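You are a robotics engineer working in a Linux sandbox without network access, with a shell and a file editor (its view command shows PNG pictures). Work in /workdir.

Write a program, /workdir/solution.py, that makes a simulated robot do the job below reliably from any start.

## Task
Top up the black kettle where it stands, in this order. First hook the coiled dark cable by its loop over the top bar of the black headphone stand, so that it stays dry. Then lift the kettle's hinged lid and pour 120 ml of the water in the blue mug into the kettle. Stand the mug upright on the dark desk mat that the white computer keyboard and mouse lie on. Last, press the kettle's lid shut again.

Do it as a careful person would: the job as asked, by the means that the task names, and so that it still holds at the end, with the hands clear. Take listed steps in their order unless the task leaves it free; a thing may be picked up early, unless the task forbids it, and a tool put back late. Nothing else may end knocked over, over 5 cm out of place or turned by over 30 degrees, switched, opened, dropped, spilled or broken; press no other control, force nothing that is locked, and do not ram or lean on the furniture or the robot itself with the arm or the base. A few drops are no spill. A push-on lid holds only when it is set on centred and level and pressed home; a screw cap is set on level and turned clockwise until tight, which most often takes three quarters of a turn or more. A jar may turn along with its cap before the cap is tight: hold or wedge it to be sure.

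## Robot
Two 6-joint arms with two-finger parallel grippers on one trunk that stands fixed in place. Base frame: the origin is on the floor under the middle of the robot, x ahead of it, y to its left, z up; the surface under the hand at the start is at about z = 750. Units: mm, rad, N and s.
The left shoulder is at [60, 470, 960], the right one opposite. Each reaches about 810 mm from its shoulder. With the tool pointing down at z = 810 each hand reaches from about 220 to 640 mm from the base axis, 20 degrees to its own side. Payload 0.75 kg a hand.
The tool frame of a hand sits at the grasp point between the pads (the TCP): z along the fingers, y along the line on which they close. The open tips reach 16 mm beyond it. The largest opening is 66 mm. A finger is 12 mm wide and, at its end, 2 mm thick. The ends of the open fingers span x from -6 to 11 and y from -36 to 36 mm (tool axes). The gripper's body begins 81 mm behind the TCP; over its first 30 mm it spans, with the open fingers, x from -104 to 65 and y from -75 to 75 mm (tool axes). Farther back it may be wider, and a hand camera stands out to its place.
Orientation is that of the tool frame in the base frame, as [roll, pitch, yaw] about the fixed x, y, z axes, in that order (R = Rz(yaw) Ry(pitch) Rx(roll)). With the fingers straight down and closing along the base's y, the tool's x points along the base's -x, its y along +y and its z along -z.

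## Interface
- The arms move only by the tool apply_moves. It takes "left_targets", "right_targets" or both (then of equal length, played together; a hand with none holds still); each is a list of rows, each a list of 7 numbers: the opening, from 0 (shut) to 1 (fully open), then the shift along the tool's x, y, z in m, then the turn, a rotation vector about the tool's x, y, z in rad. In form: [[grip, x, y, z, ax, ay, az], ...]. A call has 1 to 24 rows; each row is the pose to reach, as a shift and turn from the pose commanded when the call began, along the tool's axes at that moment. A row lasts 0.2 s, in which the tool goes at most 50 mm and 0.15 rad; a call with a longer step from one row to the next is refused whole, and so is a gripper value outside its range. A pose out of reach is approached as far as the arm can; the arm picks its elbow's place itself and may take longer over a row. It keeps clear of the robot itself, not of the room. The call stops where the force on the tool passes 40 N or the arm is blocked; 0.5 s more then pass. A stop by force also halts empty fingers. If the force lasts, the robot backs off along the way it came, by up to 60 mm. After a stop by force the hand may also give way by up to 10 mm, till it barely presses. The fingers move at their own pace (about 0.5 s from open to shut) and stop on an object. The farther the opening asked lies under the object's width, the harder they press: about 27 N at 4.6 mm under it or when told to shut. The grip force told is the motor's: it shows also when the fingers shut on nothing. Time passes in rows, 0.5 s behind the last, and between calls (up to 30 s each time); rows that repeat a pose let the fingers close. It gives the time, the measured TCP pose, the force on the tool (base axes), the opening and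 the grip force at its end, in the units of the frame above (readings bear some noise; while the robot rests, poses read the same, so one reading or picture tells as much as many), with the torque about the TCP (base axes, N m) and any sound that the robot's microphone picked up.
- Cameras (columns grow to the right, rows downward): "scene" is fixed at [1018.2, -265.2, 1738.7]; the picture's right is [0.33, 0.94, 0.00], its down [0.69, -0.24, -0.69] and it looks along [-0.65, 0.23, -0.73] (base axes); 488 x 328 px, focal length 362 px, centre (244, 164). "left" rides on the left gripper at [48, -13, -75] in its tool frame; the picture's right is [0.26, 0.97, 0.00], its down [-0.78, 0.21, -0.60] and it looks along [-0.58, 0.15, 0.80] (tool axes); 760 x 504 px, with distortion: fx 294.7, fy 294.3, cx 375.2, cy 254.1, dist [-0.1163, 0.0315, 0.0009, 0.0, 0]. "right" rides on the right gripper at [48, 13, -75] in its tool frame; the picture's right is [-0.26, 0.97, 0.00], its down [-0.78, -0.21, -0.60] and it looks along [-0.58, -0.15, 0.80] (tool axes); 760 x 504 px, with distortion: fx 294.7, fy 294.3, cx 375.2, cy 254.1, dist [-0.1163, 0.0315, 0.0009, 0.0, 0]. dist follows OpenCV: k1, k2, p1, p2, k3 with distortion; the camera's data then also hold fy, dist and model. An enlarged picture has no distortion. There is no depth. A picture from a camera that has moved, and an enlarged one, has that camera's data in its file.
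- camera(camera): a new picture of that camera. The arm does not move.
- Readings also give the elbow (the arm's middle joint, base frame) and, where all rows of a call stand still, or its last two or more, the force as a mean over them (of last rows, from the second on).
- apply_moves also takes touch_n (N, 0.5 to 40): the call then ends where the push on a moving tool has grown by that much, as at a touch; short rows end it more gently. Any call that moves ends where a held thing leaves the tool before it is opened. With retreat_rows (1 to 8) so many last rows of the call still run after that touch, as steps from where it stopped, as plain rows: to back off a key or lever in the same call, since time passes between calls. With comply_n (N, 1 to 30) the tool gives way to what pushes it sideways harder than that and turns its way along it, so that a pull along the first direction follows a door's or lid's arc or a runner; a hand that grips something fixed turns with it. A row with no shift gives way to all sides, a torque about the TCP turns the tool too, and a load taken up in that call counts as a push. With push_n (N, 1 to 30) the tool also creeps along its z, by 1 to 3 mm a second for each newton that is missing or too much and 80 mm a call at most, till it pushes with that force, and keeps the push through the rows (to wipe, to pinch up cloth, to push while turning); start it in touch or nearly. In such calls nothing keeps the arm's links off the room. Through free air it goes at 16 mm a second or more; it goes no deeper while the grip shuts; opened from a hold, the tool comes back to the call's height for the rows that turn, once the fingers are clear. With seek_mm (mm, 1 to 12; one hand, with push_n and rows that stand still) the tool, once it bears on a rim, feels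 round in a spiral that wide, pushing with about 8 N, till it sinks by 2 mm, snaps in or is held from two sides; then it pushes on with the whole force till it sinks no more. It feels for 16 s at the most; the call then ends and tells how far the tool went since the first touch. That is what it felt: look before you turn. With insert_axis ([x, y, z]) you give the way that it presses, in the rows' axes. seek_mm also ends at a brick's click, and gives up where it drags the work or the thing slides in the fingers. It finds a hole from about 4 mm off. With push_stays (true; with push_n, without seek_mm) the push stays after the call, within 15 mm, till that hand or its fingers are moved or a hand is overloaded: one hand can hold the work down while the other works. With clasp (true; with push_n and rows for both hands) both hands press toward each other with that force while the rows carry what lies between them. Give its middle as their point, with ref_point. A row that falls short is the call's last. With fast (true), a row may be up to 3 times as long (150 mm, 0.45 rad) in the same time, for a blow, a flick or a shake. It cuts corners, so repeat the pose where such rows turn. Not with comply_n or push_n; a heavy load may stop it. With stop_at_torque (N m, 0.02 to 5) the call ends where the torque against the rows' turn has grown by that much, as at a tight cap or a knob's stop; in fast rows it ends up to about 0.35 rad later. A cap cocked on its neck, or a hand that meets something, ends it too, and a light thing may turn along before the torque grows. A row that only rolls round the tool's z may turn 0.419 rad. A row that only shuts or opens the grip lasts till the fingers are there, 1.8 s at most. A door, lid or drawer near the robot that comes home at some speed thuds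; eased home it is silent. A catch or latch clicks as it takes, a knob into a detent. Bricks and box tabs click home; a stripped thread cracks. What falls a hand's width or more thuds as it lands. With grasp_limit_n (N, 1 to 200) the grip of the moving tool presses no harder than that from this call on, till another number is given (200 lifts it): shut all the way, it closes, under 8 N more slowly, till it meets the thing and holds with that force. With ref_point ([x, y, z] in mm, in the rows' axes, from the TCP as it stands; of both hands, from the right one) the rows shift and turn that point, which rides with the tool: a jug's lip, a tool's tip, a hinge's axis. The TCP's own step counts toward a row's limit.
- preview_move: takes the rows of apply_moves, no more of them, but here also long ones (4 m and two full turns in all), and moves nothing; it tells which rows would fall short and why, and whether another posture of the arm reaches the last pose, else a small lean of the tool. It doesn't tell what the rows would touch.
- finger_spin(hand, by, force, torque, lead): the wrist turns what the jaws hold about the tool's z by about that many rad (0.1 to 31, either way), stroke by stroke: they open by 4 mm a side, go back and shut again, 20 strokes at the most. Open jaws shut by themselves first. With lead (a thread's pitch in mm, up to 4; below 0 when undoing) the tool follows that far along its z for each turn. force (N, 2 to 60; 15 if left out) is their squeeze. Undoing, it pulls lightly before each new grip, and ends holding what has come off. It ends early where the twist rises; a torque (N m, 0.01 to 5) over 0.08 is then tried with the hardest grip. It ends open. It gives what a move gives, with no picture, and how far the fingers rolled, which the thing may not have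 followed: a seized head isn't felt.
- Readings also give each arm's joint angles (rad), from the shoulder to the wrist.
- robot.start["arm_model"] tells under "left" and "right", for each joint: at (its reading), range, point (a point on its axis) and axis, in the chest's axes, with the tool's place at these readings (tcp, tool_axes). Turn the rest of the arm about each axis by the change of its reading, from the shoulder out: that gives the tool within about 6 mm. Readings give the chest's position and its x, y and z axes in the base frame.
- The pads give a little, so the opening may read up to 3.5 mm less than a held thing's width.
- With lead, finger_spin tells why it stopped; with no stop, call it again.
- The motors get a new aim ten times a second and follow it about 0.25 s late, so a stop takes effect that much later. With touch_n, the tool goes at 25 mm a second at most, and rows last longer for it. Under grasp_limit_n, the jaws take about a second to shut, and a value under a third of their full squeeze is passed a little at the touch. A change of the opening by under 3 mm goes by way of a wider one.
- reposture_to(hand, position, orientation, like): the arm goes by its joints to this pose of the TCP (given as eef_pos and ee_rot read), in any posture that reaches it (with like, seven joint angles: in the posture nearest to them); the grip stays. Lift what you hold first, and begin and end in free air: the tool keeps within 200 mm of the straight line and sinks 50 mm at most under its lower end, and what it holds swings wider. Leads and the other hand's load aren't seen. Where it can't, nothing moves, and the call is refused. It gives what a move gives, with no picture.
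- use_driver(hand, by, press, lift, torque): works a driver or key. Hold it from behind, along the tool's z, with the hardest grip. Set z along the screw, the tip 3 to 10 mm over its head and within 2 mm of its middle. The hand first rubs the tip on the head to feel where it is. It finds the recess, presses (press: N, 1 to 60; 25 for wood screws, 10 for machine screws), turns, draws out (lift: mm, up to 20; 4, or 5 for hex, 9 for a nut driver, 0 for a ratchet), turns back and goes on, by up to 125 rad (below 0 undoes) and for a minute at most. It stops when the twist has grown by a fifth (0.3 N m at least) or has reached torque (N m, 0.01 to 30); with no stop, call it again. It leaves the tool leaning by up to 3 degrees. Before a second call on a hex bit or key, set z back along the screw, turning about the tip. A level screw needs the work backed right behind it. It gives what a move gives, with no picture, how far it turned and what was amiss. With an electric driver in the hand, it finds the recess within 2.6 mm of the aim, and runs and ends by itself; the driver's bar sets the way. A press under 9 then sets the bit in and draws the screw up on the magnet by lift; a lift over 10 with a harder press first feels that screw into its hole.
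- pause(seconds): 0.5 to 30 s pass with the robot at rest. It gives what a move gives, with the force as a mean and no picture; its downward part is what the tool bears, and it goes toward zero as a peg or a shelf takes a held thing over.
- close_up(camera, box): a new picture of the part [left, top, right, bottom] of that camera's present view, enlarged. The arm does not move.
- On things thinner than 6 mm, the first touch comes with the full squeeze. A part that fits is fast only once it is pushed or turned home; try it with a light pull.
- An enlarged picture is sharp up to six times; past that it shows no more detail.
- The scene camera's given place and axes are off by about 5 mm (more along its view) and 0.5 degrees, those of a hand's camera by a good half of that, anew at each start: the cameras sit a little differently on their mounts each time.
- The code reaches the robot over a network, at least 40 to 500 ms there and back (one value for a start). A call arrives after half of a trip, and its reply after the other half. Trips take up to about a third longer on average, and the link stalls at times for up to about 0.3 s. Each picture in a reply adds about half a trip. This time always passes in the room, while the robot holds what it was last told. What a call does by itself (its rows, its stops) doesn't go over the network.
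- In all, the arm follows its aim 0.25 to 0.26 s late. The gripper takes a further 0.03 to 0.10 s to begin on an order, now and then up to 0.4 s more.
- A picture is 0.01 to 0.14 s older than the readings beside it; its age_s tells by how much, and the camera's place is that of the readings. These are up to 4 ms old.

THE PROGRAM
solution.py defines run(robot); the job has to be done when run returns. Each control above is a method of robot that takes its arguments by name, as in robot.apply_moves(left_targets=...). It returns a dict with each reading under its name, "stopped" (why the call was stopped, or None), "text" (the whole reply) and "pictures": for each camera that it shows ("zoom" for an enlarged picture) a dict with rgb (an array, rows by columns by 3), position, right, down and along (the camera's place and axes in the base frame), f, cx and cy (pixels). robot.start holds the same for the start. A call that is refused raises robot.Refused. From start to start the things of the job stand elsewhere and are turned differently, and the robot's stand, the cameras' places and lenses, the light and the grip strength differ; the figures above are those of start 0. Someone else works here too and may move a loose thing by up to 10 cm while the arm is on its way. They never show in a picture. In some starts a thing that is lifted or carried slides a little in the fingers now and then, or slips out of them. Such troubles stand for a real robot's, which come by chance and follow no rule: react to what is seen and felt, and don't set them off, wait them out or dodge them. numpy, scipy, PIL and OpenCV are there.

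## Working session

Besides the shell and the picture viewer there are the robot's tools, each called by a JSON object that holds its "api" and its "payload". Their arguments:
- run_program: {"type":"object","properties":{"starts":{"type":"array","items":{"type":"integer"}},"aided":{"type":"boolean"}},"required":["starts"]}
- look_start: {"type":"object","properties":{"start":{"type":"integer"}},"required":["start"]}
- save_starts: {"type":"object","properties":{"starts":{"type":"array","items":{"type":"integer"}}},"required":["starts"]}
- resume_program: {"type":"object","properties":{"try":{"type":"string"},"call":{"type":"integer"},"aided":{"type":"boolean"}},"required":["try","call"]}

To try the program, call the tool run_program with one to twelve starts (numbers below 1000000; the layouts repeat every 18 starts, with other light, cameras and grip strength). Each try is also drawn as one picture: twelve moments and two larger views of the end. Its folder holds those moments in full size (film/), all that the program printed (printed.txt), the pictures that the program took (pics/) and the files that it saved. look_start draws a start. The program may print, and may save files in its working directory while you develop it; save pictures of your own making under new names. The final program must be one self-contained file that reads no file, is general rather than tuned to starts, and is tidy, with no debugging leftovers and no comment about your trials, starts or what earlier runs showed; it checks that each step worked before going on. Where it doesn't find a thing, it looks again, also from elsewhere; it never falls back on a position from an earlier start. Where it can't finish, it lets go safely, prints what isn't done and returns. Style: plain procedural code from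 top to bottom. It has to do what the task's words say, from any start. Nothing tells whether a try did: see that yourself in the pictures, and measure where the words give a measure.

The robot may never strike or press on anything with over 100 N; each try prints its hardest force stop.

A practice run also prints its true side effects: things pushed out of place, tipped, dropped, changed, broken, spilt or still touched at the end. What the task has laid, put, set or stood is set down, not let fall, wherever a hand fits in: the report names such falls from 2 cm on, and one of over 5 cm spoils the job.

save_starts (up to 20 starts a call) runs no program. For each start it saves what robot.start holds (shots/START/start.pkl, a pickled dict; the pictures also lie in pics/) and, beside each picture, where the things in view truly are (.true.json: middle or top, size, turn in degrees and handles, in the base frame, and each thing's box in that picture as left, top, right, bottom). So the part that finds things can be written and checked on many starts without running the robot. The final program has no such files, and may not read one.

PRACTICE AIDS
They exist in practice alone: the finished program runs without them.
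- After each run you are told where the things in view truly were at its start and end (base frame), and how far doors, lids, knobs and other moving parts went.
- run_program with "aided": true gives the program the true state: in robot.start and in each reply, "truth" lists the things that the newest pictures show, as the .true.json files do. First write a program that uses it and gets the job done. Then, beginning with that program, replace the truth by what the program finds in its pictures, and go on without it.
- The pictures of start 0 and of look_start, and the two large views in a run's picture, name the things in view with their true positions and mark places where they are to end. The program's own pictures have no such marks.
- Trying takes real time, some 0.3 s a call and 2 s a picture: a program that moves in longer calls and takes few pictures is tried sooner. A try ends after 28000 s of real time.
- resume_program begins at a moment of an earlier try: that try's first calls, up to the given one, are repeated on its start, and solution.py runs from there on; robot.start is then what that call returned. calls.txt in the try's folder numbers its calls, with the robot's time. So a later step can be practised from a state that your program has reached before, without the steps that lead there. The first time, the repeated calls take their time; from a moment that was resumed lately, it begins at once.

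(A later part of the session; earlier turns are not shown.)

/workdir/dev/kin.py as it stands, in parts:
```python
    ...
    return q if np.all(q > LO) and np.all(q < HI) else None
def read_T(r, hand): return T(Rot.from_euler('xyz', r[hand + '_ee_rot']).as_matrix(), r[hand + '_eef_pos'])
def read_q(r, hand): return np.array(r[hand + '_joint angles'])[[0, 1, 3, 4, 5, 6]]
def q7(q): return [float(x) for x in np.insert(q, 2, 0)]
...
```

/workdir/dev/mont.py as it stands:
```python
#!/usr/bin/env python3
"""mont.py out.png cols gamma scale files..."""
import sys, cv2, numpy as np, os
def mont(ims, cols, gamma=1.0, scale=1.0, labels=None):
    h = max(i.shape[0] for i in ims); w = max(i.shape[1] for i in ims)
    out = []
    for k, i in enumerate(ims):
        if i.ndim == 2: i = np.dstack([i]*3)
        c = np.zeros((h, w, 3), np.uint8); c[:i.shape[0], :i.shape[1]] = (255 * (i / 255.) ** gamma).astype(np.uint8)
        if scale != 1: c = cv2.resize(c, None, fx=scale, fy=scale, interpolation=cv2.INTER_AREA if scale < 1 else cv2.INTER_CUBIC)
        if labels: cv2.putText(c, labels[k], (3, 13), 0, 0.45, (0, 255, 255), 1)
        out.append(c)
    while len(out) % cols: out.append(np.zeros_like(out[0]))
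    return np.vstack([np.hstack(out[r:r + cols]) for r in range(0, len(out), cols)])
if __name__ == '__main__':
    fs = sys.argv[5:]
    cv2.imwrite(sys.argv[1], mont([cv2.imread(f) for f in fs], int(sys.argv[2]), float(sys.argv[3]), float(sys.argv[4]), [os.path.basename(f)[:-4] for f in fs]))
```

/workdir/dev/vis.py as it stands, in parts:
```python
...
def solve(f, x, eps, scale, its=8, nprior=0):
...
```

```bash
df -h /workdir | tail -1; cd /workdir/dev && cat > p1_arm.py <<'EOF'
"""Hook the cable on the stand, open the kettle, pour 120 ml, stand the mug on the mat, shut the lid.

The arms are first calibrated against the scene camera on the pattern of the desk. The things are
found by fitting their outlines to the pictures, and every move is planned clear of them.
Units: mm, rad, ml. Poses are 4 x 4 matrices; most functions take whole arrays of them.
"""
from itertools import product
from types import SimpleNamespace

import cv2
import numpy as np
from scipy import ndimage
from scipy.spatial.transform import Rotation

HANDS = ("left", "right")
X, Y, Z = np.eye(3)
DEG = np.pi / 180
DESK = 750.0


# ---------------------------------------------------------------- geometry

def unit(v):
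    return v / np.maximum(np.linalg.norm(v, axis=-1, keepdims=True), 1e-9)


def heading(angle):
    return np.stack([np.cos(angle), np.sin(angle), np.zeros_like(angle)], -1)


def wrap(angle):
    return (angle + np.pi) % (2 * np.pi) - np.pi


def turn(axis, angle):
    """Pose that turns about an axis through the origin."""
    k = np.cross(np.eye(3), np.asarray(axis)[..., None, :])
    angle = np.asarray(angle, float)[..., None, None]
    rotation = np.eye(3) + np.sin(angle) * k + (1 - np.cos(angle)) * (k @ k)
    out = np.zeros(rotation.shape[:-2] + (4, 4))
    out[..., :3, :3], out[..., 3, 3] = rotation, 1
    return out


def shift(x, y=None, z=None):
    """Pose that shifts by a vector, or by three parts."""
    v = np.asarray(x, float) if y is None else np.stack(np.broadcast_arrays(x, y, z), -1)
    out = np.tile(np.eye(4), v.shape[:-1] + (1, 1))
    out[..., :3, 3] = v
    return out


def twist(x):
    """Pose from a rotation vector and a shift."""
    return shift(x[3:]) @ turn(unit(x[:3]), np.linalg.norm(x[:3]))


def inverse(pose):
    out = np.array(pose)
    out[..., :3, :3] = np.swapaxes(pose[..., :3, :3], -1, -2)
    out[..., :3, 3:] = -out[..., :3, :3] @ pose[..., :3, 3:]
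    return out


def placed(pose, points):
    return points @ np.swapaxes(pose[..., :3, :3], -1, -2) + pose[..., None, :3, 3]


def gap(a, b):
    """Distance and angle between poses."""
    cosine = ((a[..., :3, :3] * b[..., :3, :3]).sum((-1, -2)) - 1) / 2
    return np.linalg.norm(a[..., :3, 3] - b[..., :3, 3], axis=-1), np.arccos(np.clip(cosine, -1, 1))


def between(a, b, count):
    """Poses along the straight way from a to b."""
    s = np.linspace(0, 1, count)
    spin = Rotation.from_matrix(a[:3, :3].T @ b[:3, :3]).as_rotvec()
    return shift(np.outer(s, b[:3, 3] - a[:3, 3])) @ a @ turn(unit(spin), s * np.linalg.norm(spin))


def least_squares(errors, start, spread, outlier, rounds=5):
    """Robust Gauss-Newton fit that keeps the unknowns within about `spread` of zero."""
    x, spread = np.array(start, float), np.asarray(spread, float)
    for _ in range(rounds):
        e = errors(x)
        slope = np.column_stack([errors(x + 1e-3 * step) - e for step in np.diag(spread)]) * 1e3
        weighted = slope.T / (1 + (e / outlier) ** 2)
        x -= spread * np.linalg.solve(weighted @ slope + np.eye(len(x)), weighted @ e + x / spread)
    return x


# ---------------------------------------------------------------- arms

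JOINTS = [0, 1, 3, 4, 5, 6]
PLAY = np.array([0.22, 0.95, 0.45, 0.18, 0.2, 0.32]) * DEG   # half the lag that friction leaves in a joint
DROOP = np.array([0, 0.2, 0.09, 0.7, 0.5, 0]) * DEG          # sag for each N m of the arm's own weight
FULL_OPEN = 66.0


def make_arm(start, hand):
    model = start["arm_model"][hand]
    points, ranges = np.array(model["point"]), np.array(model["range"])[JOINTS]
    upper = points[3] - points[1]
    outward = np.cross(model["axis"][1], Z)
    return SimpleNamespace(
        hand=hand, side=np.sign(model["axis"][0][2]), low=ranges[:, 0], high=ranges[:, 1],
        shoulder=np.round(start["chest position"]) + points[1], upper=np.linalg.norm(upper),
        crank=np.arctan2(upper @ outward, upper[2]) - model["at"][1],
        fore=np.linalg.norm(points[5] - points[3]), reach=np.linalg.norm(model["tcp"] - points[5]),
        offsets=np.zeros(6), mount=np.eye(4), order=None, lean=np.zeros(6), bias=np.zeros(6),
        opening=FULL_OPEN, load=None)


def links(arm, q):
    """Frames at the shoulder, the elbow and the wrist, and the tool's pose."""
    q = np.moveaxis(q, -1, 0)
    shoulder = shift(arm.shoulder) @ turn(Z, arm.side * q[0]) @ turn(Y, q[1] + arm.crank)
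    elbow = shoulder @ shift(0, 0, arm.upper) @ turn(Y, q[2] - arm.crank)
    wrist = elbow @ shift(0, 0, arm.fore) @ turn(Z, arm.side * q[3]) @ turn(Y, q[4])
    return shoulder, elbow, wrist, wrist @ shift(0, 0, arm.reach) @ turn(Z, arm.side * q[5])


def tool_at(arm, q):
    return links(arm, q)[3]


def joints_for(arm, pose):
    """Joint angles for tool poses, and how far each keeps from any limit (below 0: out of reach)."""
    wrist = pose[..., :3, 3] - arm.reach * pose[..., :3, 2] - arm.shoulder
    swing = np.arctan2(wrist[..., 1], wrist[..., 0])
    out = np.hypot(wrist[..., 0], wrist[..., 1])
    cosine = ((wrist ** 2).sum(-1) - arm.upper ** 2 - arm.fore ** 2) / (2 * arm.upper * arm.fore)
    bend = np.arccos(np.clip(cosine, -1, 1))
    rise = np.arctan2(out, wrist[..., 2]) - np.arctan2(arm.fore * np.sin(bend), arm.upper + arm.fore * np.cos(bend))
    r = inverse(turn(Z, swing) @ turn(Y, rise + bend)) @ pose
    q = np.stack([arm.side * swing, rise - arm.crank, bend + arm.crank,
                  arm.side * np.arctan2(r[..., 1, 2], r[..., 0, 2]), np.arccos(np.clip(r[..., 2, 2], -1, 1)),
                  arm.side * np.arctan2(r[..., 2, 1], -r[..., 2, 0])], -1)
    return q, joint_room(arm, q)


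def joint_room(arm, q):
    """Least angle left to a joint's end, to a stretched elbow or to a straight wrist."""
    ends = np.minimum(q - arm.low, arm.high - q).min(-1) - 4 * DEG
    return np.minimum.reduce([ends, q[..., 2] - arm.crank - 12 * DEG, q[..., 4] - 14 * DEG,
                              100 * DEG - np.abs(q[..., 0])])


def droop(arm, q):
    shoulder, elbow, wrist, _ = links(arm, q)
    s, e, w = (frame[..., :3, 3] / 1000 for frame in (shoulder, elbow, wrist))
    hand = w + 0.07 * wrist[..., :3, 2]
    at_wrist = np.cross(hand - w, -8.8 * Z)
    at_elbow = np.cross(hand - e, -8.8 * Z) + np.cross((w - e) / 2, -6.9 * Z)
    at_shoulder = at_elbow + np.cross(e - s, -19.6 * Z)
    pairs = [(at_shoulder, Z), (at_shoulder, shoulder[..., :3, 1]), (at_elbow, shoulder[..., :3, 1]),
             (at_wrist, arm.side * elbow[..., :3, 2]), (at_wrist, wrist[..., :3, 1]), (at_wrist, wrist[..., :3, 2])]
    return DROOP * np.stack([(torque * axis).sum(-1) for torque, axis in pairs], -1)


def note(w, reply):
    """Keeps the newest readings."""
    for arm in w.arms.values():
        if arm.hand + "_eef_pos" not in reply:
            continue
        arm.read = shift(reply[arm.hand + "_eef_pos"])
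        arm.read[:3, :3] = Rotation.from_euler("xyz", reply[arm.hand + "_ee_rot"]).as_matrix()
        arm.motors = np.array(reply[arm.hand + "_joint angles"])[JOINTS]
        arm.width = reply[arm.hand + "_width"]
    return reply


def joints_now(arm):
    return arm.motors + arm.offsets


def true_tool(arm, motors, read, offsets):
    return tool_at(arm, motors + offsets) @ inverse(tool_at(arm, motors)) @ read


def tool_now(arm):
    return true_tool(arm, arm.motors, arm.read, arm.offsets)


def anchor(w, arm):
    """Orders the arm to where it is, so that the pose that rows count from is known."""
    arm.order = arm.motors - droop(arm, arm.motors) - arm.bias
    arm.lean = np.zeros(6)
    pose = tool_at(arm, arm.order)
    note(w, w.robot.reposture_to(hand=arm.hand, position=pose[:3, 3].tolist(),
                                 orientation=Rotation.from_matrix(pose[:3, :3]).as_euler("xyz").tolist(),
                                 like=np.insert(arm.order, 2, 0).tolist()))


def send(w, arm, orders, **options):
    """Plays motor angles as rows; tells why they were stopped, if they were."""
    way = [arm.order]
    for q in orders:
        far, turned = gap(tool_at(arm, way[-1]), tool_at(arm, q))
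        way.extend(np.linspace(way[-1], q, int(max(far / 46, turned / 0.14)) + 2)[1:])
    for first in range(1, len(way), 24):
        steps = inverse(tool_at(arm, arm.order)) @ tool_at(arm, np.array(way[first:first + 24]))
        rows = np.column_stack([np.full(len(steps), arm.opening / FULL_OPEN), steps[:, :3, 3] / 1000,
                                Rotation.from_matrix(steps[:, :3, :3]).as_rotvec()])
        reply = note(w, w.robot.apply_moves(**{arm.hand + "_targets": rows.tolist()}, **options))
        arm.order = way[first + len(steps) - 1]
        if reply["stopped"]:
            anchor(w, arm)
            return reply["stopped"]
    return None


def follow(w, arm, path, pace=30.0, learn=True, **options):
    """Follows a dense joint path at up to `pace` mm a row, leading each joint by its friction and sag."""
    path = np.vstack([joints_now(arm), path])
    poses = tool_at(arm, path)
    far, turned = gap(poses[:-1], poses[1:])
    length = np.r_[0, np.cumsum(np.maximum.reduce([far, 250 * turned, 200 * np.abs(np.diff(path, axis=0)).max(1)]))]
    calls = int(length[-1] / (pace * 13)) + 1
    count = max(3, int(1.6 * length[-1] / calls / pace) + 1)
    ease = (1 - np.cos(np.pi * np.arange(count + 1) / count)) / 2
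    for call in range(calls):
        marks = (call + ease) * length[-1] / calls
        goals = np.column_stack([np.interp(marks, length, column) for column in path.T]) - arm.offsets
        orders = []
        for before, goal in zip(goals, goals[1:]):
            arm.lean = np.clip(arm.lean + (goal - before) / (0.15 * DEG), -1, 1)
            orders.append(goal - droop(arm, goal) - arm.bias + PLAY * arm.lean)
        stopped = send(w, arm, orders, **options)
        if stopped:
            return stopped
        if learn:
            arm.bias += 0.7 * (arm.motors - goals[-1]) * (np.abs(arm.lean) > 0.9)
    return None


def settle(w, arm, goal, within=1.0, tries=4):
    """Corrects the arm in free air till the tool reads within so many mm of a joint goal."""
    for _ in range(tries):
        far, turned = gap(tool_now(arm), tool_at(arm, goal))
        if max(far, 100 * turned) < within:
            break
        miss = goal - joints_now(arm)
        off = np.abs(miss) > np.array([0.05, 0.06, 0.07, 0.15, 0.15, 0.3]) * DEG * within
        lean = np.where(off, np.sign(miss), arm.lean)
        order = arm.order + off * miss + 0.85 * PLAY * (lean - arm.lean)
        arm.lean = lean
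        if send(w, arm, np.linspace(arm.order, order, 3)[1:]):
            break
        motors = goal - arm.offsets
        arm.bias = motors - droop(arm, motors) + PLAY * arm.lean - arm.order


def grip(w, arm, opening, **options):
    """Moves the fingers alone and gives the width that they reach."""
    arm.opening = opening
    send(w, arm, [arm.order] * 3, **options)
    return arm.width


EOF
cat > p2_calib.py <<'EOF'
# ---------------------------------------------------------------- pictures

def take(w, camera, box=None):
    """A new view: the picture with its lens and the camera's true pose."""
    reply = w.robot.camera(camera=camera) if box is None else w.robot.close_up(camera=camera, box=box)
    picture = note(w, reply)["pictures"][camera if box is None else "zoom"]
    given = shift(picture["position"])
    given[:3, :3] = Rotation.from_matrix(np.column_stack([picture[k] for k in ("right", "down", "along")])).as_matrix()
    view = SimpleNamespace(camera=camera, rgb=picture["rgb"], given=given, f=picture["f"], cache={},
                           fy=picture.get("fy", picture["f"]), cx=picture["cx"] - 0.5, cy=picture["cy"] - 0.5,
                           dist=np.array(picture.get("dist", np.zeros(5))))
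    if camera != "scene":
        arm = w.arms[camera]
        view.motors, view.width = arm.motors, arm.width
        view.on_tool = w.on_tool[camera]
    locate_view(w, view)
    return view


def locate_view(w, view):
    if view.camera == "scene":
        view.pose = view.given @ w.scene_error
    else:
        arm = w.arms[view.camera]
        view.tool = true_tool(arm, view.motors, view.given @ inverse(view.on_tool), arm.offsets)
        view.pose = view.tool @ view.on_tool @ arm.mount


def project(view, points, pose=None):
    """Pixels of base points, and whether they lie in the picture."""
    pose = view.pose if pose is None else pose
    local = (points - pose[:3, 3]) @ pose[:3, :3]
    depth = np.maximum(local[..., 2], 1.0)
    x, y = local[..., 0] / depth, local[..., 1] / depth
    if view.dist.any():
        k1, k2, p1, p2, k3 = view.dist
        r2 = x * x + y * y
        scale = 1 + r2 * (k1 + r2 * (k2 + r2 * k3))
        x, y = (x * scale + 2 * p1 * x * y + p2 * (r2 + 2 * x * x), y * scale + p1 * (r2 + 2 * y * y) + 2 * p2 * x * y)
    u, v = view.cx + view.f * x, view.cy + view.fy * y
    height, width = view.rgb.shape[:2]
    return np.stack([u, v], -1), (depth > 1) & (u >= 0) & (v >= 0) & (u <= width - 1) & (v <= height - 1)


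def rays_of(view, pixels):
    """Directions of pixels in the camera's axes."""
    lens = np.array([[view.f, 0, view.cx], [0, view.fy, view.cy], [0, 0, 1]])
    flat = cv2.undistortPointsIter(np.reshape(pixels, (-1, 1, 2)).astype(float), lens, view.dist, None, None,
                                   (cv2.TERM_CRITERIA_COUNT, 20, 0))[:, 0]
    return np.column_stack([flat, np.ones(len(flat))])


def on_level(pose, rays, height):
    """Where a camera's rays meet a level plane."""
    way = rays @ pose[:3, :3].T
    return pose[:3, 3] + way * ((height - pose[2, 3]) / way[:, 2])[:, None]


def sample(image, pixels):
    flat = np.clip(pixels, -9, 9999).astype(np.float32).reshape(-1, 2)
    padded = np.pad(flat, ((0, -len(flat) % 512), (0, 0))).reshape(-1, 512, 2)
    values = cv2.remap(image, padded, None, cv2.INTER_LINEAR, borderMode=cv2.BORDER_REPLICATE)
    return values.reshape((-1,) + image.shape[2:])[:len(flat)].reshape(pixels.shape[:-1] + image.shape[2:])


def blur(image, sigma):
    return cv2.GaussianBlur(np.asarray(image, np.float32), (0, 0), sigma)


def zoom_on(w, camera, centre, radius):
    """An enlarged view of a ball around a base point; None if the camera doesn't see it."""
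    whole = SimpleNamespace(**vars(w.whole[camera]))
    if camera != "scene":
        arm = w.arms[camera]
        whole.pose = tool_now(arm) @ w.on_tool[camera] @ arm.mount
    else:
        locate_view(w, whole)
    pixels, seen = project(whole, centre + radius * np.vstack([np.zeros(3), np.eye(3), -np.eye(3)]))
    if not seen[0]:
        return None
    size = np.array(whole.rgb.shape[1::-1], float)
    half = size / 2 * np.clip(np.abs(pixels - pixels[0]).max() * 2 / size[1], 1 / 6, 1)
    middle = np.clip(pixels[0], half, size - half)
    return take(w, camera, np.r_[middle - half, middle + half].tolist())


# ---------------------------------------------------------------- the desk as a map, and calibration

CELL = 2.0
PLAN = np.stack(np.meshgrid(np.arange(60, 1000, CELL), np.arange(-950, 950, CELL), [DESK], indexing="ij"), -1)[:, :, 0]
MAT_THICKNESS = 3.0


def from_above(views, pose=None):
    """The views laid on the desk's plane, and where they cover it."""
    total, count = 0, 0
    for view in views:
        pixels, seen = project(view, PLAN, pose)
        total = total + sample(view.rgb, pixels) * seen[..., None].astype(np.float32)
        count = count + seen
    return total / np.maximum(count, 1)[..., None], count > 0


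def band(image, known, fine, coarse):
    shade = np.log(image.mean(-1) + 3) * known
    return (blur(shade, fine) / (blur(known, fine) + 1e-6) - blur(shade, coarse) / (blur(known, coarse) + 1e-6)) * known


def leather(image, known):
    """The faint pattern of the desk's cover, blanked wherever something else shows."""
    other = (np.abs(band(image, known, 1, 3)) > 0.06) | (image.mean(-1) > 170) | ~known
    plain = ~ndimage.maximum_filter(other, 7)
    return np.clip(band(image, plain, 1, 6), -0.1, 0.1).astype(np.float32), plain


def match_patches(pattern, plain, chart, reach, least):
    """Desk points of a view's patches, where the map has them, and how alike they are."""
    half, found = 16, []
    edge = half + reach
    usable = (ndimage.uniform_filter(plain * 1.0, 2 * half) > 0.7) & (ndimage.uniform_filter(chart[1] * 1.0, 2 * half) > 0.3)
    for i, j in product(range(edge, pattern.shape[0] - edge, 12), range(edge, pattern.shape[1] - edge, 12)):
        patch = pattern[i - half:i + half + 1, j - half:j + half + 1]
        if not usable[i, j] or patch.std() < 0.006:
            continue
        alike = cv2.matchTemplate(chart[0][i - edge:i + edge + 1, j - edge:j + edge + 1], patch, cv2.TM_CCORR_NORMED)
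        _, best, _, (v, u) = cv2.minMaxLoc(alike)
        if best > least and min(u, v) > 0 and max(u, v) < 2 * reach:
            peak = [u + peak_offset(*alike[u - 1:u + 2, v]), v + peak_offset(*alike[u, v - 1:v + 2]), reach]
            found.append(np.r_[PLAN[i, j], PLAN[i, j] + CELL * (np.array(peak) - reach), best])
    found = np.reshape(found, (-1, 7))
    return found[:, :3], found[:, 3:6], found[:, 6]


def peak_offset(before, at, after):
    return 0.5 * (before - after) / np.minimum(before - 2 * at + after, -1e-9)


def agreeing(eye, seen, mapped, alike):
    """The largest set of matches that one small turn of the camera explains."""
    a, b = unit(seen - eye), unit(mapped - eye)
    best = np.zeros(len(a), bool)
    for pair in np.random.default_rng(0).integers(len(a), size=(200, 2)):
        if np.linalg.norm(a[pair[0]] - a[pair[1]]) > 0.05:
            spin = Rotation.align_vectors(b[pair], a[pair])[0]
            fits = np.linalg.norm(spin.apply(a) - b, axis=1) < 0.02
            if spin.magnitude() < 0.2 and alike[fits].sum() > alike[best].sum():
                best = fits
    return best


def register(w, view, stages=((36, 0.5, 8), (8, 0.5, 3), (4, 0.6, 2))):
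    """Matches a hand's view to the map: the camera's pose, its rays and their points on the map."""
    pose, x = view.pose, np.zeros(6)
    for reach, least, tolerance in stages:
        seen, mapped, alike = match_patches(*leather(*from_above([view], pose)), w.chart, reach, least)
        keep = agreeing(pose[:3, 3], seen, mapped, alike) if reach > 20 and len(seen) else alike > 0
        if keep.sum() < 10:
            return None
        rays, mapped = placed(inverse(pose), seen[keep]), mapped[keep]

        def errors(x):
            return (on_level(view.pose @ twist(x), rays, DESK) - mapped)[:, :2].ravel()
        for outlier in (20 * tolerance if reach > 20 else tolerance, tolerance / 2):
            x = least_squares(errors, x, [0.1] * 3 + [30] * 3, outlier, 4)
        pose = view.pose @ twist(x)
    good = np.linalg.norm(errors(x).reshape(-1, 2), axis=1) < tolerance
    return (pose, rays[good], mapped[good]) if good.sum() >= 40 and good.mean() > 0.5 else None


def surface_height(w, points):
    if w.mat is None:
        return np.full(len(points), DESK)
    return DESK + MAT_THICKNESS * ((points - w.mat.edge) @ w.mat.inward > 0)


def calibrate(w):
    """Fits the joints' offsets and the three cameras' mounts to all matches; gives the misfit in mm."""
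    spread = np.r_[[0.008] * 3, 4, 4, 7, np.tile(np.r_[np.array([0.5, 0.6, 0.6, 2.5, 2, 3]) * DEG, [0.005] * 3, 2.5, 2.5, 4], 2)]
    scene = w.whole["scene"].given
    sets = []
    for view, rays, mapped in w.matches:
        pick = np.linspace(0, len(rays) - 1, min(len(rays), 70)).astype(int)
        sets.append((view, rays[pick], placed(inverse(scene), mapped[pick]), surface_height(w, mapped[pick])))

    def adopt(x):
        w.scene_error = twist(x[:6])
        for arm, part in zip(w.arms.values(), x[6:].reshape(2, 12)):
            arm.offsets, arm.mount = part[:6].copy(), twist(part[6:])

    def errors(x):
        adopt(x)
        out = []
        for view, rays, scene_rays, height in sets:
            locate_view(w, view)
            out.append((on_level(view.pose, rays, height) - on_level(scene @ w.scene_error, scene_rays, height))[:, :2])
        return np.concatenate(out).ravel() / 4
    x = least_squares(errors, least_squares(errors, np.zeros(30), spread, 100, 2), spread, 0.7, 4)
    misfit = 4 * np.median(np.abs(errors(x)))
    for view in w.views:
        locate_view(w, view)
    return misfit


def aimed(position, target, roll):
    """Tool poses at positions, pointing at targets; at roll 0 the camera is on the robot's side."""
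    way = unit(np.asarray(target, float) - position)
    tilt = turn(unit(np.cross(-Z, way)), np.arccos(np.clip(-way[..., 2], -1, 1)))
    return shift(position) @ tilt @ turn(Z, roll) @ turn(Y, np.pi)


def joint_line(a, b):
    return np.linspace(a, b, int(np.abs(b - a).max() / (2 * DEG)) + 2)


def rest_joints(arm):
    """Folded over the robot's own base, out of the scene camera's way."""
    inward = arm.side * 55 * DEG
    spot = arm.shoulder + 200 * heading(inward) + 200 * Z
    return joints_for(arm, aimed(spot, spot - Z, inward))[0]


# Right hand's place (x, y, z), the desk point that it aims at (x, y) and its roll in degrees; the left is its mirror image.
SURVEY = [((300, -200, 1110), (340, -200), 20), ((480, -150, 1110), (380, 20), 110), ((330, -120, 1110), (520, 0), -20),
          ((500, -330, 1110), (350, -250), -90), ((400, -520, 1110), (400, -350), 80), ((290, -400, 1110), (480, -400), 0)]
SURVEY_MORE = [((420, -250, 1100), (420, -100), 60), ((350, -250, 1100), (300, -50), -40), ((450, -380, 1100), (480, -200), 120)]


def survey(w):
    """Maps the desk with the scene camera, looks it over with both hands and calibrates them."""
    for arm in w.arms.values():
        anchor(w, arm)
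        follow(w, arm, joint_line(joints_now(arm), rest_joints(arm)), 45)
    w.whole["scene"] = take(w, "scene")
    size = np.array(w.whole["scene"].rgb.shape[1::-1])
    pixels, seen = project(w.whole["scene"], PLAN[90:380:10, 125:-125:10])
    for corner in product(range(3), range(3)):
        low, high = np.array(corner) * size * 0.32, (np.array(corner) * 0.32 + 0.36) * size
        if (seen & (pixels > low).all(-1) & (pixels < high).all(-1)).sum() > 10:
            w.views.append(take(w, "scene", np.r_[low, high].tolist()))
    w.chart = leather(*from_above(w.views))
    for arm in w.arms.values():
        mirror, matched = np.array([1, arm.side, 1]), 0
        for number, (spot, target, roll) in enumerate(SURVEY + SURVEY_MORE):
            if number >= len(SURVEY) and matched >= 5:
                break
            goal = joints_for(arm, aimed(mirror * spot, mirror * (*target, DESK), arm.side * roll * DEG))[0]
            follow(w, arm, joint_line(joints_now(arm), goal), 45)
            view = w.whole[arm.hand] = take(w, arm.hand)
            w.views.append(view)
            found = register(w, view)
            if found:
                w.matches.append((view, *found[1:]))
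                matched += 1
        follow(w, arm, joint_line(joints_now(arm), rest_joints(arm)), 45)
        if matched < 3:
            raise RuntimeError(f"the {arm.hand} hand's pictures can't be matched to the desk")
    if calibrate(w) > 2.5:
        raise RuntimeError("the arms can't be calibrated")


def make_world(robot):
    w = SimpleNamespace(robot=robot, arms={hand: make_arm(robot.start, hand) for hand in HANDS}, scene_error=np.eye(4),
                        on_tool={}, whole={}, views=[], matches=[], chart=None, mat=None, things={})
    note(w, robot.start)
    for hand, arm in w.arms.items():
        picture = robot.start["pictures"][hand]
        given = shift(picture["position"])
        given[:3, :3] = Rotation.from_matrix(np.column_stack([picture[k] for k in ("right", "down", "along")])).as_matrix()
        w.on_tool[hand] = inverse(arm.read) @ given
    return w


EOF
cat > build.sh <<'EOF'
#!/bin/bash
# build.sh [experiment.py] : solution.py = parts (+ recorder + experiment)
cd /workdir/dev
cat p[0-9]_*.py > sol.py
if [ -n "$1" ]; then cat sol.py rec.py "$1" > ../solution.py; else cp sol.py ../solution.py; fi
python3 -m py_compile ../solution.py && wc -l ../solution.py
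EOF
chmod +x build.sh
cat > rec.py <<'EOF'


# ======================= development only
import pickle, time, sys, traceback
np.set_printoptions(suppress=True, linewidth=200, precision=2)
class Recorder:
    def __init__(self, robot):
        self.robot, self.start, self.Refused, self.log = robot, robot.start, robot.Refused, []
        self.truth = {}
        self.keep('start', {}, robot.start)
    def keep(self, name, kw, r):
        self.last = r
        for t in r.get('truth', []): self.truth[t['name'] + (' top' if 'top' in t else '')] = t
        self.log.append((name, kw, {k: v for k, v in r.items() if k not in ('pictures', 'scene', 'left', 'right', 'zoom')},
                         {c: {k: v for k, v in p.items() if k != 'rgb'} for c, p in r.get('pictures', {}).items()}))
    def __getattr__(self, name):
        def call(**kw):
            r = getattr(self.robot, name)(**kw)
            self.keep(name, kw, r)
            if r.get('stopped'): print('  STOP call', len(self.log) - 1, r['stopped'])
            for line in r['text'].split('\n'):
                if 'sound' in line or 'hear' in line: print('  SOUND call', len(self.log) - 1, line)
            return r
        return call
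    def save(self):
        pickle.dump(self.log, open('log.pkl', 'wb'))
def dump_world(w, name):
    d = {k: v for k, v in vars(w).items() if k != 'robot'}
    for v in w.views: v.cache = {}
    pickle.dump(d, open(name, 'wb'))
EOF
cat > e1.py <<'EOF'
def run(robot):
    robot = Recorder(robot)
    try:
        w = make_world(robot)
        t = time.time()
        survey(w)
        print('survey', time.time() - t, len(w.matches), [len(m[1]) for m in w.matches], calibrate(w))
        for arm in w.arms.values(): print(arm.hand, arm.offsets / DEG, arm.mount[:3, 3], arm.upper, arm.crank, arm.fore, arm.reach, w.on_tool[arm.hand][:3, 3])
        tr = robot.truth
        shots = {}
        def look(arm, name, target, spots, radius):
            for spot in spots:
                rolls = np.arange(-180, 180, 20) * DEG
                q, room = joints_for(arm, aimed(np.array(spot, float), target, rolls))
                if room.max() < 0: print('no', name, spot); continue
                q = q[np.argmin(np.where(room > 0, np.abs(q[:, 5]), 99))]
                high = tool_now(arm); high[2, 3] = max(high[2, 3], 1110)
                top = tool_at(arm, q); top[2, 3] = max(top[2, 3], 1110)
                qt, rt = joints_for(arm, top)
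                qh, rh = joints_for(arm, high)
                if min(rt, rh) < -0.2: print('no top', name, spot); continue
                follow(w, arm, np.vstack([joint_line(joints_now(arm), qh), joint_line(qh, qt), joint_line(qt, q)]), 45)
                e0 = gap(tool_now(arm), tool_at(arm, q)); n = len(robot.log)
                settle(w, arm, q)
                print(name, np.round(e0, 3), np.round(gap(tool_now(arm), tool_at(arm, q)), 3), len(robot.log) - n, arm.bias / DEG)
                a = take(w, arm.hand); b = zoom_on(w, arm.hand, np.array(target, float), radius)
                shots.setdefault(name, []).extend([a, b])
        L, R = w.arms['left'], w.arms['right']
        m = np.array(tr['mug']['centre']); k = np.array(tr['kettle lid']['centre']); c = np.array(tr['coiled cable']['centre']); s = np.array(tr['headphone stand top']['top'])
        look(L, 'mug', m, [m + [0, 0, 130], m + [-50, 50, 130], m + [60, 60, 130], m + [0, 130, 110], m + [-100, 100, 150]], 80)
        look(L, 'kettle', k - [0, 0, 30], [k + [0, 20, 130], k + [-90, 100, 110], k + [50, 130, 100], k + [-30, 200, 60]], 130)
        follow(w, L, joint_line(joints_now(L), rest_joints(L)), 45)
        look(R, 'kettle', k - [0, 0, 30], [k + [-100, -90, 130], k + [30, -120, 130]], 130)
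        look(R, 'cable', c, [c + [0, 0, 340], c + [-30, -30, 320]], 80)
        look(R, 'stand', s, [s + [0, 0, 110], s + [-100, -60, 90], s + [0, -120, 80], s + [20, 120, 90]], 90)
        # the right gripper, seen by the left camera
        q = joints_for(R, aimed(np.array([330., -200, 1130]), [330, -200, 0], 0))[0]
        follow(w, R, joint_line(joints_now(R), q), 45)
        ql = joints_for(L, aimed(np.array([300., 130, 1230]), [330, -200, 1080], np.arange(-180, 180, 20) * DEG))
        ql = ql[0][np.argmin(np.where(ql[1] > 0, np.abs(ql[0][:, 5]), 99))]
        follow(w, L, joint_line(joints_now(L), ql), 45)
        for roll, op in ((0, 66), (90, 66), (90, 30), (90, 0), (180, 0), (-90, 66)):
            q = joints_for(R, aimed(np.array([330., -200, 1130]), [330, -200, 0], roll * DEG))[0]
            R.opening = op
            follow(w, R, joint_line(joints_now(R), q), 45); grip(w, R, op)
            for cam, cen, rad in (('left', 80, 150), ('left', 20, 70), ('scene', 100, 170)):
                v = zoom_on(w, cam, tool_now(R)[:3, 3] + [0, 0, cen], rad)
                if v is not None: v.other = tool_now(R); v.other_q = joints_now(R); v.other_width = R.width
                shots.setdefault('gripper', []).append(v)
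            shots.setdefault('own', []).append(take(w, 'right'))
        w.shots = shots; w.truth = tr
        dump_world(w, 'world.pkl')
    finally:
        robot.save()
EOF
./build.sh e1.py; python3 - <<'EOF'
import pickle
from sol import *
s = pickle.load(open('/workdir/shots/0/start.pkl','rb'))
w = make_world(SimpleNamespace(start=s))
for arm in w.arms.values():
    print(arm.upper, arm.crank, arm.fore, arm.reach, gap(tool_at(arm, arm.motors), arm.read), joints_for(arm, arm.read), arm.motors, rest_joints(arm))
    prev = rest_joints(arm)
    for spot, target, roll in SURVEY + SURVEY_MORE:
        mirror = np.array([1, arm.side, 1])
        q, room = joints_for(arm, aimed(mirror * spot, mirror * (*target, DESK), arm.side * roll * DEG))
        print(np.round(q / DEG), round(room / DEG), tool_at(arm, joint_line(prev, q))[:, 2, 3].min().round(), tool_at(arm, joint_line(rest_joints(arm), q))[:, 2, 3].min().round(), (droop(arm, q) / DEG).round(2)); prev = q
EOF
```

```text
/dev/vda        252G  1.6G   80G   2% /
617 ../solution.py
305.8098919263404 0.195731713052677 300.0066332599998 199.7060339599182 (np.float64(0.5090794816185551), np.float64(0.0005666732861085256)) (array([ 3.38666398e-03, -3.36155249e-01,  1.58509310e+00, -1.66216439e-03,
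        1.89965880e+00,  2.25712125e-03]), np.float64(0.22963802853302495)) [ 0.003 -0.337  1.585 -0.002  1.901  0.002] [ 9.59931089e-01 -4.64108123e-01  1.67789909e+00 -1.48396044e-32
  1.92780169e+00  1.22827738e-16]
[51. -2. 83. -5. 95. 30.] 27 1110.0 1110.0 [0.   0.93 0.33 0.04 0.02 0.  ]
[ 27.  47.  11.  33. 119. -66.] -12 1104.0 1104.0 [ 0.    1.64  0.28 -0.18  0.03 -0.  ]
[ 58.  -3.  89. -15.  65.  81.] 42 1104.0 1110.0 [0.   0.97 0.36 0.1  0.14 0.  ]
[ 11.  47.  11.  25. 140. 117.] -18 1102.0 1102.0 [ 0.    1.6   0.26 -0.1  -0.07  0.  ]
[-22.   2.  82.  24. 105. -97.] 17 1102.0 1110.0 [ 0.    0.98  0.32 -0.17 -0.04 -0.  ]
[ 27. -39. 118. -13.  76.  28.] 46 1110.0 1110.0 [ 0.    0.22  0.35  0.09  0.13 -0.  ]
[ 21.   6.  79.  22.  87. -38.] 35 1100.0 1100.0 [ 0.    1.1   0.34 -0.16  0.05 -0.  ]
[21. -4. 93. 30. 88. 61.] 34 1100.0 1100.0 [ 0.    0.89  0.33 -0.22  0.02 -0.  ]
[  -0.    3.   83.   27.   89. -119.] 33 1100.0 1100.0 [ 0.    1.04  0.33 -0.2   0.02 -0.  ]
305.88747931224646 0.19611787045424597 299.9366099695068 199.71154197992664 (np.float64(0.4862686012666379), np.float64(0.0017966062430481522)) (array([ 8.71307264e-01,  1.49372439e-01,  1.06843514e+00, -1.84189177e-03,
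        1.93357573e+00,  8.69047919e-01]), np.float64(0.19572110378686702)) [ 0.871  0.15   1.066 -0.002  1.936  0.867] [ 9.59931089e-01 -4.64280656e-01  1.67829277e+00 -1.48383808e-32
  1.92758054e+00  1.72341357e-16]
[51. -2. 83. -5. 95. 30.] 27 1110.0 1110.0 [ 0.    0.93  0.33  0.04  0.02 -0.  ]
[ 27.  47.  11.  33. 119. -66.] -12 1104.0 1104.0 [ 0.    1.64  0.28 -0.18  0.03  0.  ]
[ 58.  -3.  90. -15.  65.  81.] 42 1104.0 1110.0 [0.   0.97 0.36 0.1  0.14 0.  ]
[ 11.  47.  11.  25. 140. 117.] -18 1102.0 1102.0 [ 0.    1.6   0.26 -0.1  -0.07 -0.  ]
[-22.   2.  82.  24. 105. -97.] 17 1102.0 1110.0 [ 0.    0.98  0.32 -0.17 -0.04 -0.  ]
[ 27. -39. 118. -13.  76.  28.] 46 1110.0 1110.0 [ 0.    0.22  0.35  0.09  0.13 -0.  ]
[ 21.   6.  79.  22.  87. -38.] 35 1100.0 1100.0 [ 0.    1.1   0.34 -0.16  0.05 -0.  ]
[21. -4. 93. 30. 88. 61.] 34 1100.0 1100.0 [ 0.    0.89  0.33 -0.22  0.02  0.  ]
[  -0.    3.   83.   27.   89. -119.] 33 1100.0 1100.0 [ 0.    1.04  0.33 -0.2   0.02 -0.  ]
```

```bash
cd /workdir/dev && sed -i 's/((480, -150, 1110), (380, 20), 110)/((420, -200, 1110), (400, 0), 110)/; s/((500, -330, 1110), (350, -250), -90)/((440, -340, 1110), (360, -260), -90)/' p2_calib.py && ./build.sh e1.py
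```

```text
617 ../solution.py
```

{"api": "run_program", "payload": {"starts": [0,15], "aided": true}}

```text
start 0: the program ran to its end; ended at 252 s after 165 calls; force stops 0; side effects: none; picture: runs/004_start0/film.png
truly, at the start (base frame, mm): coiled cable middle [379.0, -242.0, 757.0], turned -179.0 degrees; headphone stand top [398.0, -406.0, 1020.0], turned -55.0 degrees; kettle lid middle [433.0, -68.0, 949.0], turned to -0.0 degrees (shut 0.0, open 82.0); mug middle [370.0, 230.0, 797.0], turned -116.0 degrees; kettle middle [426.0, -41.0, 848.0], turned 104.0 degrees; desk mat middle [716.0, 305.0, 751.0], turned -91.0 degrees; headphone stand middle [405.0, -401.0, 890.0], turned -55.0 degrees
truly, at the end (base frame, mm): coiled cable middle [379.0, -242.0, 757.0], turned -179.0 degrees; headphone stand top [398.0, -406.0, 1020.0], turned -55.0 degrees; kettle lid middle [433.0, -68.0, 949.0], turned to -0.0 degrees (shut 0.0, open 82.0); mug middle [370.0, 230.0, 797.0], turned -116.0 degrees; kettle middle [426.0, -41.0, 848.0], turned 104.0 degrees; desk mat middle [716.0, 305.0, 751.0], turned -91.0 degrees; headphone stand middle [405.0, -401.0, 890.0], turned -55.0 degrees
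truly, parts that move: kettle lid turns from 0 (shut) to 82 (open) degrees: -0 at the start, -0 to -0 on the way, -0 at the end; kettle switch turns from 0 (shut) to 14 (open) degrees: -0 at the start, -0 to -0 on the way, -0 at the end; arrow down key slides from 0 (shut) to 2 (open) mm: -0 at the start, -0 to -0 on the way, -0 at the end; arrow left key slides from 0 (shut) to 2 (open) mm: -0 at the start, -0 to -0 on the way, -0 at the end; arrow right key slides from 0 (shut) to 2 (open) mm: -0 at the start, -0 to -0 on the way, -0 at the end; right ctrl key slides from 0 (shut) to 2 (open) mm: -0 at the start, -0 to -0 on the way, -0 at the end; number pad zero key slides from 0 (shut) to 2 (open) mm: -0 at the start, -0 to -0 on the way, -0 at the end; menu key slides from 0 (shut) to 2 (open) mm: -0 at the start, -0 to -0 on the way, -0 at the end
survey 74.5618965625763 12 [307, 121, 207, 264, 249, 318, 151, 276, 101, 111, 161, 137] 0.8225488368939011
left [ 0.04  0.06  0.59 -1.62 -0.44  0.22] [-0.3  -4.59  2.06] 305.8098919263404 0.195731713052677 300.0066332599998 199.7060339599182 [ 47.92 -13.31 -74.89]
right [ 0.96 -0.63  0.99 -0.74 -3.19  2.86] [ 0.83 -0.95  3.59] 305.88747931224646 0.19611787045424597 299.9366099695068 199.71154197992664 [ 47.96  13.13 -75.58]
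mug [2.62 0.01] [0.81 0.  ] 1 [ 0.09 -0.1   0.03 -0.03  0.01 -0.07]
mug [2.82 0.01] [0.93 0.01] 1 [-0.25  0.22 -0.08  0.47  0.01 -0.66]
mug [2.49 0.01] [0.98 0.  ] 1 [-0.21 -0.   -0.07 -0.    0.26 -0.14]
mug [1.06 0.01] [1.82 0.01] 4 [-0.02 -0.18 -0.07 -0.09  0.06 -0.2 ]
mug [3.81 0.01] [1.43 0.01] 4 [-0.57  0.23 -0.15  0.93  0.5  -1.11]
no kettle [ 433.  -48. 1079.]
kettle [4.75 0.02] [1.76 0.01] 4 [ 0.09 -0.11 -0.    0.03  0.08 -0.03]
no top kettle [ 483.   62. 1049.]
kettle [1.6  0.01] [2.   0.01] 4 [ 0.05 -0.25  0.15  0.21  0.09 -0.32]
kettle [1.62 0.01] [1.62 0.01] 4 [ 0.06  0.1  -0.06  0.11  0.06  0.08]
kettle [7.17 0.01] [2.04 0.  ] 4 [ 0.05  0.11 -0.25  0.01  0.19  0.22]
cable [0.63 0.01] [0.64 0.01] 1 [ 0.05  0.15 -0.25  0.01  0.19 -0.4 ]
cable [1.78 0.01] [1.4 0. ] 4 [-0.01 -0.12 -0.04 -0.17  0.13  0.05]
stand [1.08 0.01] [1.23 0.01] 4 [ 0.13  0.11 -0.24 -0.15  0.24 -0.23]
stand [0.89 0.01] [0.89 0.01] 0 [ 0.15 -0.03 -0.26 -0.23  0.22  0.23]
stand [0.94 0.01] [0.94 0.01] 0 [ 0.08 -0.15  0.    0.    0.09 -0.13]
no stand [ 418. -286. 1110.]

start 15: the program ran to its end; ended at 294 s after 175 calls; force stops 0; side effects: none; picture: runs/004_start15/film.png
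truly, at the start (base frame, mm): coiled cable middle [265.0, -53.0, 757.0], turned -128.0 degrees; headphone stand top [370.0, -277.0, 1020.0], turned 37.0 degrees; kettle lid middle [421.0, 7.0, 949.0], turned to -0.0 degrees (shut 0.0, open 82.0); mug middle [356.0, 237.0, 797.0], turned -107.0 degrees; kettle middle [420.0, -21.0, 848.0], turned -90.0 degrees; desk mat middle [666.0, 355.0, 751.0], turned -91.0 degrees; headphone stand middle [365.0, -270.0, 890.0], turned 37.0 degrees; kettle switch middle [323.0, -45.0, 772.0], turned to -0.0 degrees (shut 0.0, open 14.0)
truly, at the end (base frame, mm): coiled cable middle [265.0, -53.0, 757.0], turned -128.0 degrees; headphone stand top [370.0, -277.0, 1020.0], turned 37.0 degrees; kettle lid middle [421.0, 7.0, 949.0], turned to -0.0 degrees (shut 0.0, open 82.0); mug middle [356.0, 237.0, 797.0], turned -107.0 degrees; kettle middle [420.0, -21.0, 848.0], turned -90.0 degrees; desk mat middle [666.0, 355.0, 751.0], turned -91.0 degrees; headphone stand middle [365.0, -270.0, 890.0], turned 37.0 degrees; kettle switch middle [323.0, -45.0, 772.0], turned to -0.0 degrees (shut 0.0, open 14.0)
truly, parts that move: kettle lid turns from 0 (shut) to 82 (open) degrees: -0 at the start, -0 to -0 on the way, -0 at the end; kettle switch turns from 0 (shut) to 14 (open) degrees: -0 at the start, -0 to -0 on the way, -0 at the end; menu key slides from 0 (shut) to 2 (open) mm: -0 at the start, -0 to -0 on the way, -0 at the end; right ctrl key slides from 0 (shut) to 2 (open) mm: -0 at the start, -0 to -0 on the way, -0 at the end; right alt key slides from 0 (shut) to 2 (open) mm: -0 at the start, -0 to -0 on the way, -0 at the end; arrow left key slides from 0 (shut) to 2 (open) mm: -0 at the start, -0 to -0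 on the way, -0 at the end; arrow down key slides from 0 (shut) to 2 (open) mm: -0 at the start, -0 to -0 on the way, -0 at the end; space key slides from 0 (shut) to 2 (open) mm: -0 at the start, -0 to -0 on the way, -0 at the end
survey 84.24014639854431 12 [205, 111, 89, 260, 186, 245, 161, 258, 80, 123, 193, 109] 0.5825187819453959
left [ 0.02  0.03  0.41  0.26 -0.45 -2.72] [-2.42  1.57  3.19] 305.85167974036045 0.19593626532326214 299.96319774265635 199.71301910491462 [ 48.62 -12.58 -74.87]
right [ 0.34 -0.03  0.32 -0.83  0.67  2.75] [ 2.72  0.02 -2.72] 305.8225138867314 0.1959819834147792 300.0211492545151 199.70726075934243 [ 48.55  12.56 -74.93]
mug [1.72 0.01] [1.91 0.01] 4 [ 0.08 -0.04  0.18 -0.12 -0.1  -0.  ]
mug [0.89 0.01] [0.68 0.  ] 1 [-0.26 -0.05  0.06  0.78  0.34 -0.9 ]
mug [0.84 0.01] [0.84 0.01] 0 [-0.11 -0.21  0.17  0.23 -0.05 -0.12]
mug [2.01 0.  ] [0.99 0.01] 4 [-0.05 -0.22 -0.06 -0.23  0.15  0.39]
mug [1.48 0.01] [0.56 0.01] 1 [-0.2   0.02  0.01  0.65  0.34 -1.05]
no kettle [ 421.   27. 1079.]
kettle [2.44 0.01] [1.66 0.01] 4 [-0.01  0.14 -0.16  0.16  0.3   0.19]
kettle [2.23 0.01] [5.74 0.02] 4 [-0.01 -0.2   0.04  0.05  0.24 -0.15]
kettle [2.79 0.01] [0.63 0.01] 3 [ 0.06 -0.33  0.27  0.09  0.2  -0.15]
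kettle [2.5  0.01] [0.65 0.01] 4 [ 0.08  0.22  0.16 -0.46 -0.1   0.19]
kettle [8.14 0.01] [2.5 0. ] 4 [-0.01 -0.39  0.13 -0.15  0.16  0.3 ]
cable [4.68 0.01] [2.1  0.01] 4 [-0.12  0.18 -0.08 -0.15 -0.03  0.3 ]
cable [2.12 0.01] [2.99 0.01] 4 [-0.01  0.2   0.27 -0.   -0.5   0.18]
stand [2.18 0.01] [0.45 0.01] 4 [-0.17 -0.09  0.17 -0.   -0.14 -0.09]
stand [1.45 0.01] [0.44 0.01] 1 [ 0.24 -0.09  0.04 -0.36 -0.14  0.41]
stand [2.13 0.01] [0.78 0.01] 2 [-0.12 -0.02  0.1   0.05  0.12  0.17]
no stand [ 390. -157. 1110.]
```

```bash
cd /workdir; for d in $(ls -d runs/* | tail -2); do echo $d; cat $d/printed.txt; done
```

```text
runs/004_start0
survey 74.5618965625763 12 [307, 121, 207, 264, 249, 318, 151, 276, 101, 111, 161, 137] 0.8225488368939011
left [ 0.04  0.06  0.59 -1.62 -0.44  0.22] [-0.3  -4.59  2.06] 305.8098919263404 0.195731713052677 300.0066332599998 199.7060339599182 [ 47.92 -13.31 -74.89]
right [ 0.96 -0.63  0.99 -0.74 -3.19  2.86] [ 0.83 -0.95  3.59] 305.88747931224646 0.19611787045424597 299.9366099695068 199.71154197992664 [ 47.96  13.13 -75.58]
mug [2.62 0.01] [0.81 0.  ] 1 [ 0.09 -0.1   0.03 -0.03  0.01 -0.07]
mug [2.82 0.01] [0.93 0.01] 1 [-0.25  0.22 -0.08  0.47  0.01 -0.66]
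mug [2.49 0.01] [0.98 0.  ] 1 [-0.21 -0.   -0.07 -0.    0.26 -0.14]
mug [1.06 0.01] [1.82 0.01] 4 [-0.02 -0.18 -0.07 -0.09  0.06 -0.2 ]
mug [3.81 0.01] [1.43 0.01] 4 [-0.57  0.23 -0.15  0.93  0.5  -1.11]
no kettle [ 433.  -48. 1079.]
kettle [4.75 0.02] [1.76 0.01] 4 [ 0.09 -0.11 -0.    0.03  0.08 -0.03]
no top kettle [ 483.   62. 1049.]
kettle [1.6  0.01] [2.   0.01] 4 [ 0.05 -0.25  0.15  0.21  0.09 -0.32]
kettle [1.62 0.01] [1.62 0.01] 4 [ 0.06  0.1  -0.06  0.11  0.06  0.08]
kettle [7.17 0.01] [2.04 0.  ] 4 [ 0.05  0.11 -0.25  0.01  0.19  0.22]
cable [0.63 0.01] [0.64 0.01] 1 [ 0.05  0.15 -0.25  0.01  0.19 -0.4 ]
cable [1.78 0.01] [1.4 0. ] 4 [-0.01 -0.12 -0.04 -0.17  0.13  0.05]
stand [1.08 0.01] [1.23 0.01] 4 [ 0.13  0.11 -0.24 -0.15  0.24 -0.23]
stand [0.89 0.01] [0.89 0.01] 0 [ 0.15 -0.03 -0.26 -0.23  0.22  0.23]
stand [0.94 0.01] [0.94 0.01] 0 [ 0.08 -0.15  0.    0.    0.09 -0.13]
no stand [ 418. -286. 1110.]
runs/004_start15
survey 84.24014639854431 12 [205, 111, 89, 260, 186, 245, 161, 258, 80, 123, 193, 109] 0.5825187819453959
left [ 0.02  0.03  0.41  0.26 -0.45 -2.72] [-2.42  1.57  3.19] 305.85167974036045 0.19593626532326214 299.96319774265635 199.71301910491462 [ 48.62 -12.58 -74.87]
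right [ 0.34 -0.03  0.32 -0.83  0.67  2.75] [ 2.72  0.02 -2.72] 305.8225138867314 0.1959819834147792 300.0211492545151 199.70726075934243 [ 48.55  12.56 -74.93]
mug [1.72 0.01] [1.91 0.01] 4 [ 0.08 -0.04  0.18 -0.12 -0.1  -0.  ]
mug [0.89 0.01] [0.68 0.  ] 1 [-0.26 -0.05  0.06  0.78  0.34 -0.9 ]
mug [0.84 0.01] [0.84 0.01] 0 [-0.11 -0.21  0.17  0.23 -0.05 -0.12]
mug [2.01 0.  ] [0.99 0.01] 4 [-0.05 -0.22 -0.06 -0.23  0.15  0.39]
mug [1.48 0.01] [0.56 0.01] 1 [-0.2   0.02  0.01  0.65  0.34 -1.05]
no kettle [ 421.   27. 1079.]
kettle [2.44 0.01] [1.66 0.01] 4 [-0.01  0.14 -0.16  0.16  0.3   0.19]
kettle [2.23 0.01] [5.74 0.02] 4 [-0.01 -0.2   0.04  0.05  0.24 -0.15]
kettle [2.79 0.01] [0.63 0.01] 3 [ 0.06 -0.33  0.27  0.09  0.2  -0.15]
kettle [2.5  0.01] [0.65 0.01] 4 [ 0.08  0.22  0.16 -0.46 -0.1   0.19]
kettle [8.14 0.01] [2.5 0. ] 4 [-0.01 -0.39  0.13 -0.15  0.16  0.3 ]
cable [4.68 0.01] [2.1  0.01] 4 [-0.12  0.18 -0.08 -0.15 -0.03  0.3 ]
cable [2.12 0.01] [2.99 0.01] 4 [-0.01  0.2   0.27 -0.   -0.5   0.18]
stand [2.18 0.01] [0.45 0.01] 4 [-0.17 -0.09  0.17 -0.   -0.14 -0.09]
stand [1.45 0.01] [0.44 0.01] 1 [ 0.24 -0.09  0.04 -0.36 -0.14  0.41]
stand [2.13 0.01] [0.78 0.01] 2 [-0.12 -0.02  0.1   0.05  0.12  0.17]
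no stand [ 390. -157. 1110.]
```

```bash
cd /workdir/dev && cat > u.py <<'EOF'
import pickle, sys, os, glob, time, json
from sol import *
from mont import mont
np.set_printoptions(suppress=True, linewidth=200, precision=2)
def load(run, name='world.pkl'):
    return SimpleNamespace(**pickle.load(open(glob.glob(f'/workdir/runs/{run}*')[0] + '/' + name, 'rb')))
def show(ims, cols=2, gamma=0.6, scale=1.0, name='m', labels=None):
    cv2.imwrite(f'/workdir/pics/{name}.png', mont([np.clip(i, 0, 255).astype(np.uint8)[..., ::-1] if i.ndim == 3 else np.clip(i, 0, 255).astype(np.uint8) for i in ims], cols, gamma, scale, labels))
def dots(view, pts, colour=(0, 255, 0), im=None, r=0):
    im = view.rgb.copy() if im is None else im
    px, seen = project(view, np.reshape(pts, (-1, 3)))
    for u, v in px[seen]:
        if r: cv2.circle(im, (int(round(u)), int(round(v))), r, colour, -1)
        else: im[int(round(v)), int(round(u))] = colour
    return im
EOF
python3 - <<'EOF'
from u import *
w = load('004_start0')
s = w.shots
show([v.rgb for v in s['mug'][1::2]] + [s['mug'][0].rgb], 3, 0.8, 0.7, 'm')
w2 = load('004_start15')
show([v.rgb for v in s['kettle'][1::2][:3] + w2.shots['kettle'][1::2][:3]], 3, 0.6, 0.7, 'm2')
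show([v.rgb for v in s['gripper'][:9]], 3, 0.5, 0.7, 'm3')
EOF
```

```text
(no output)
```

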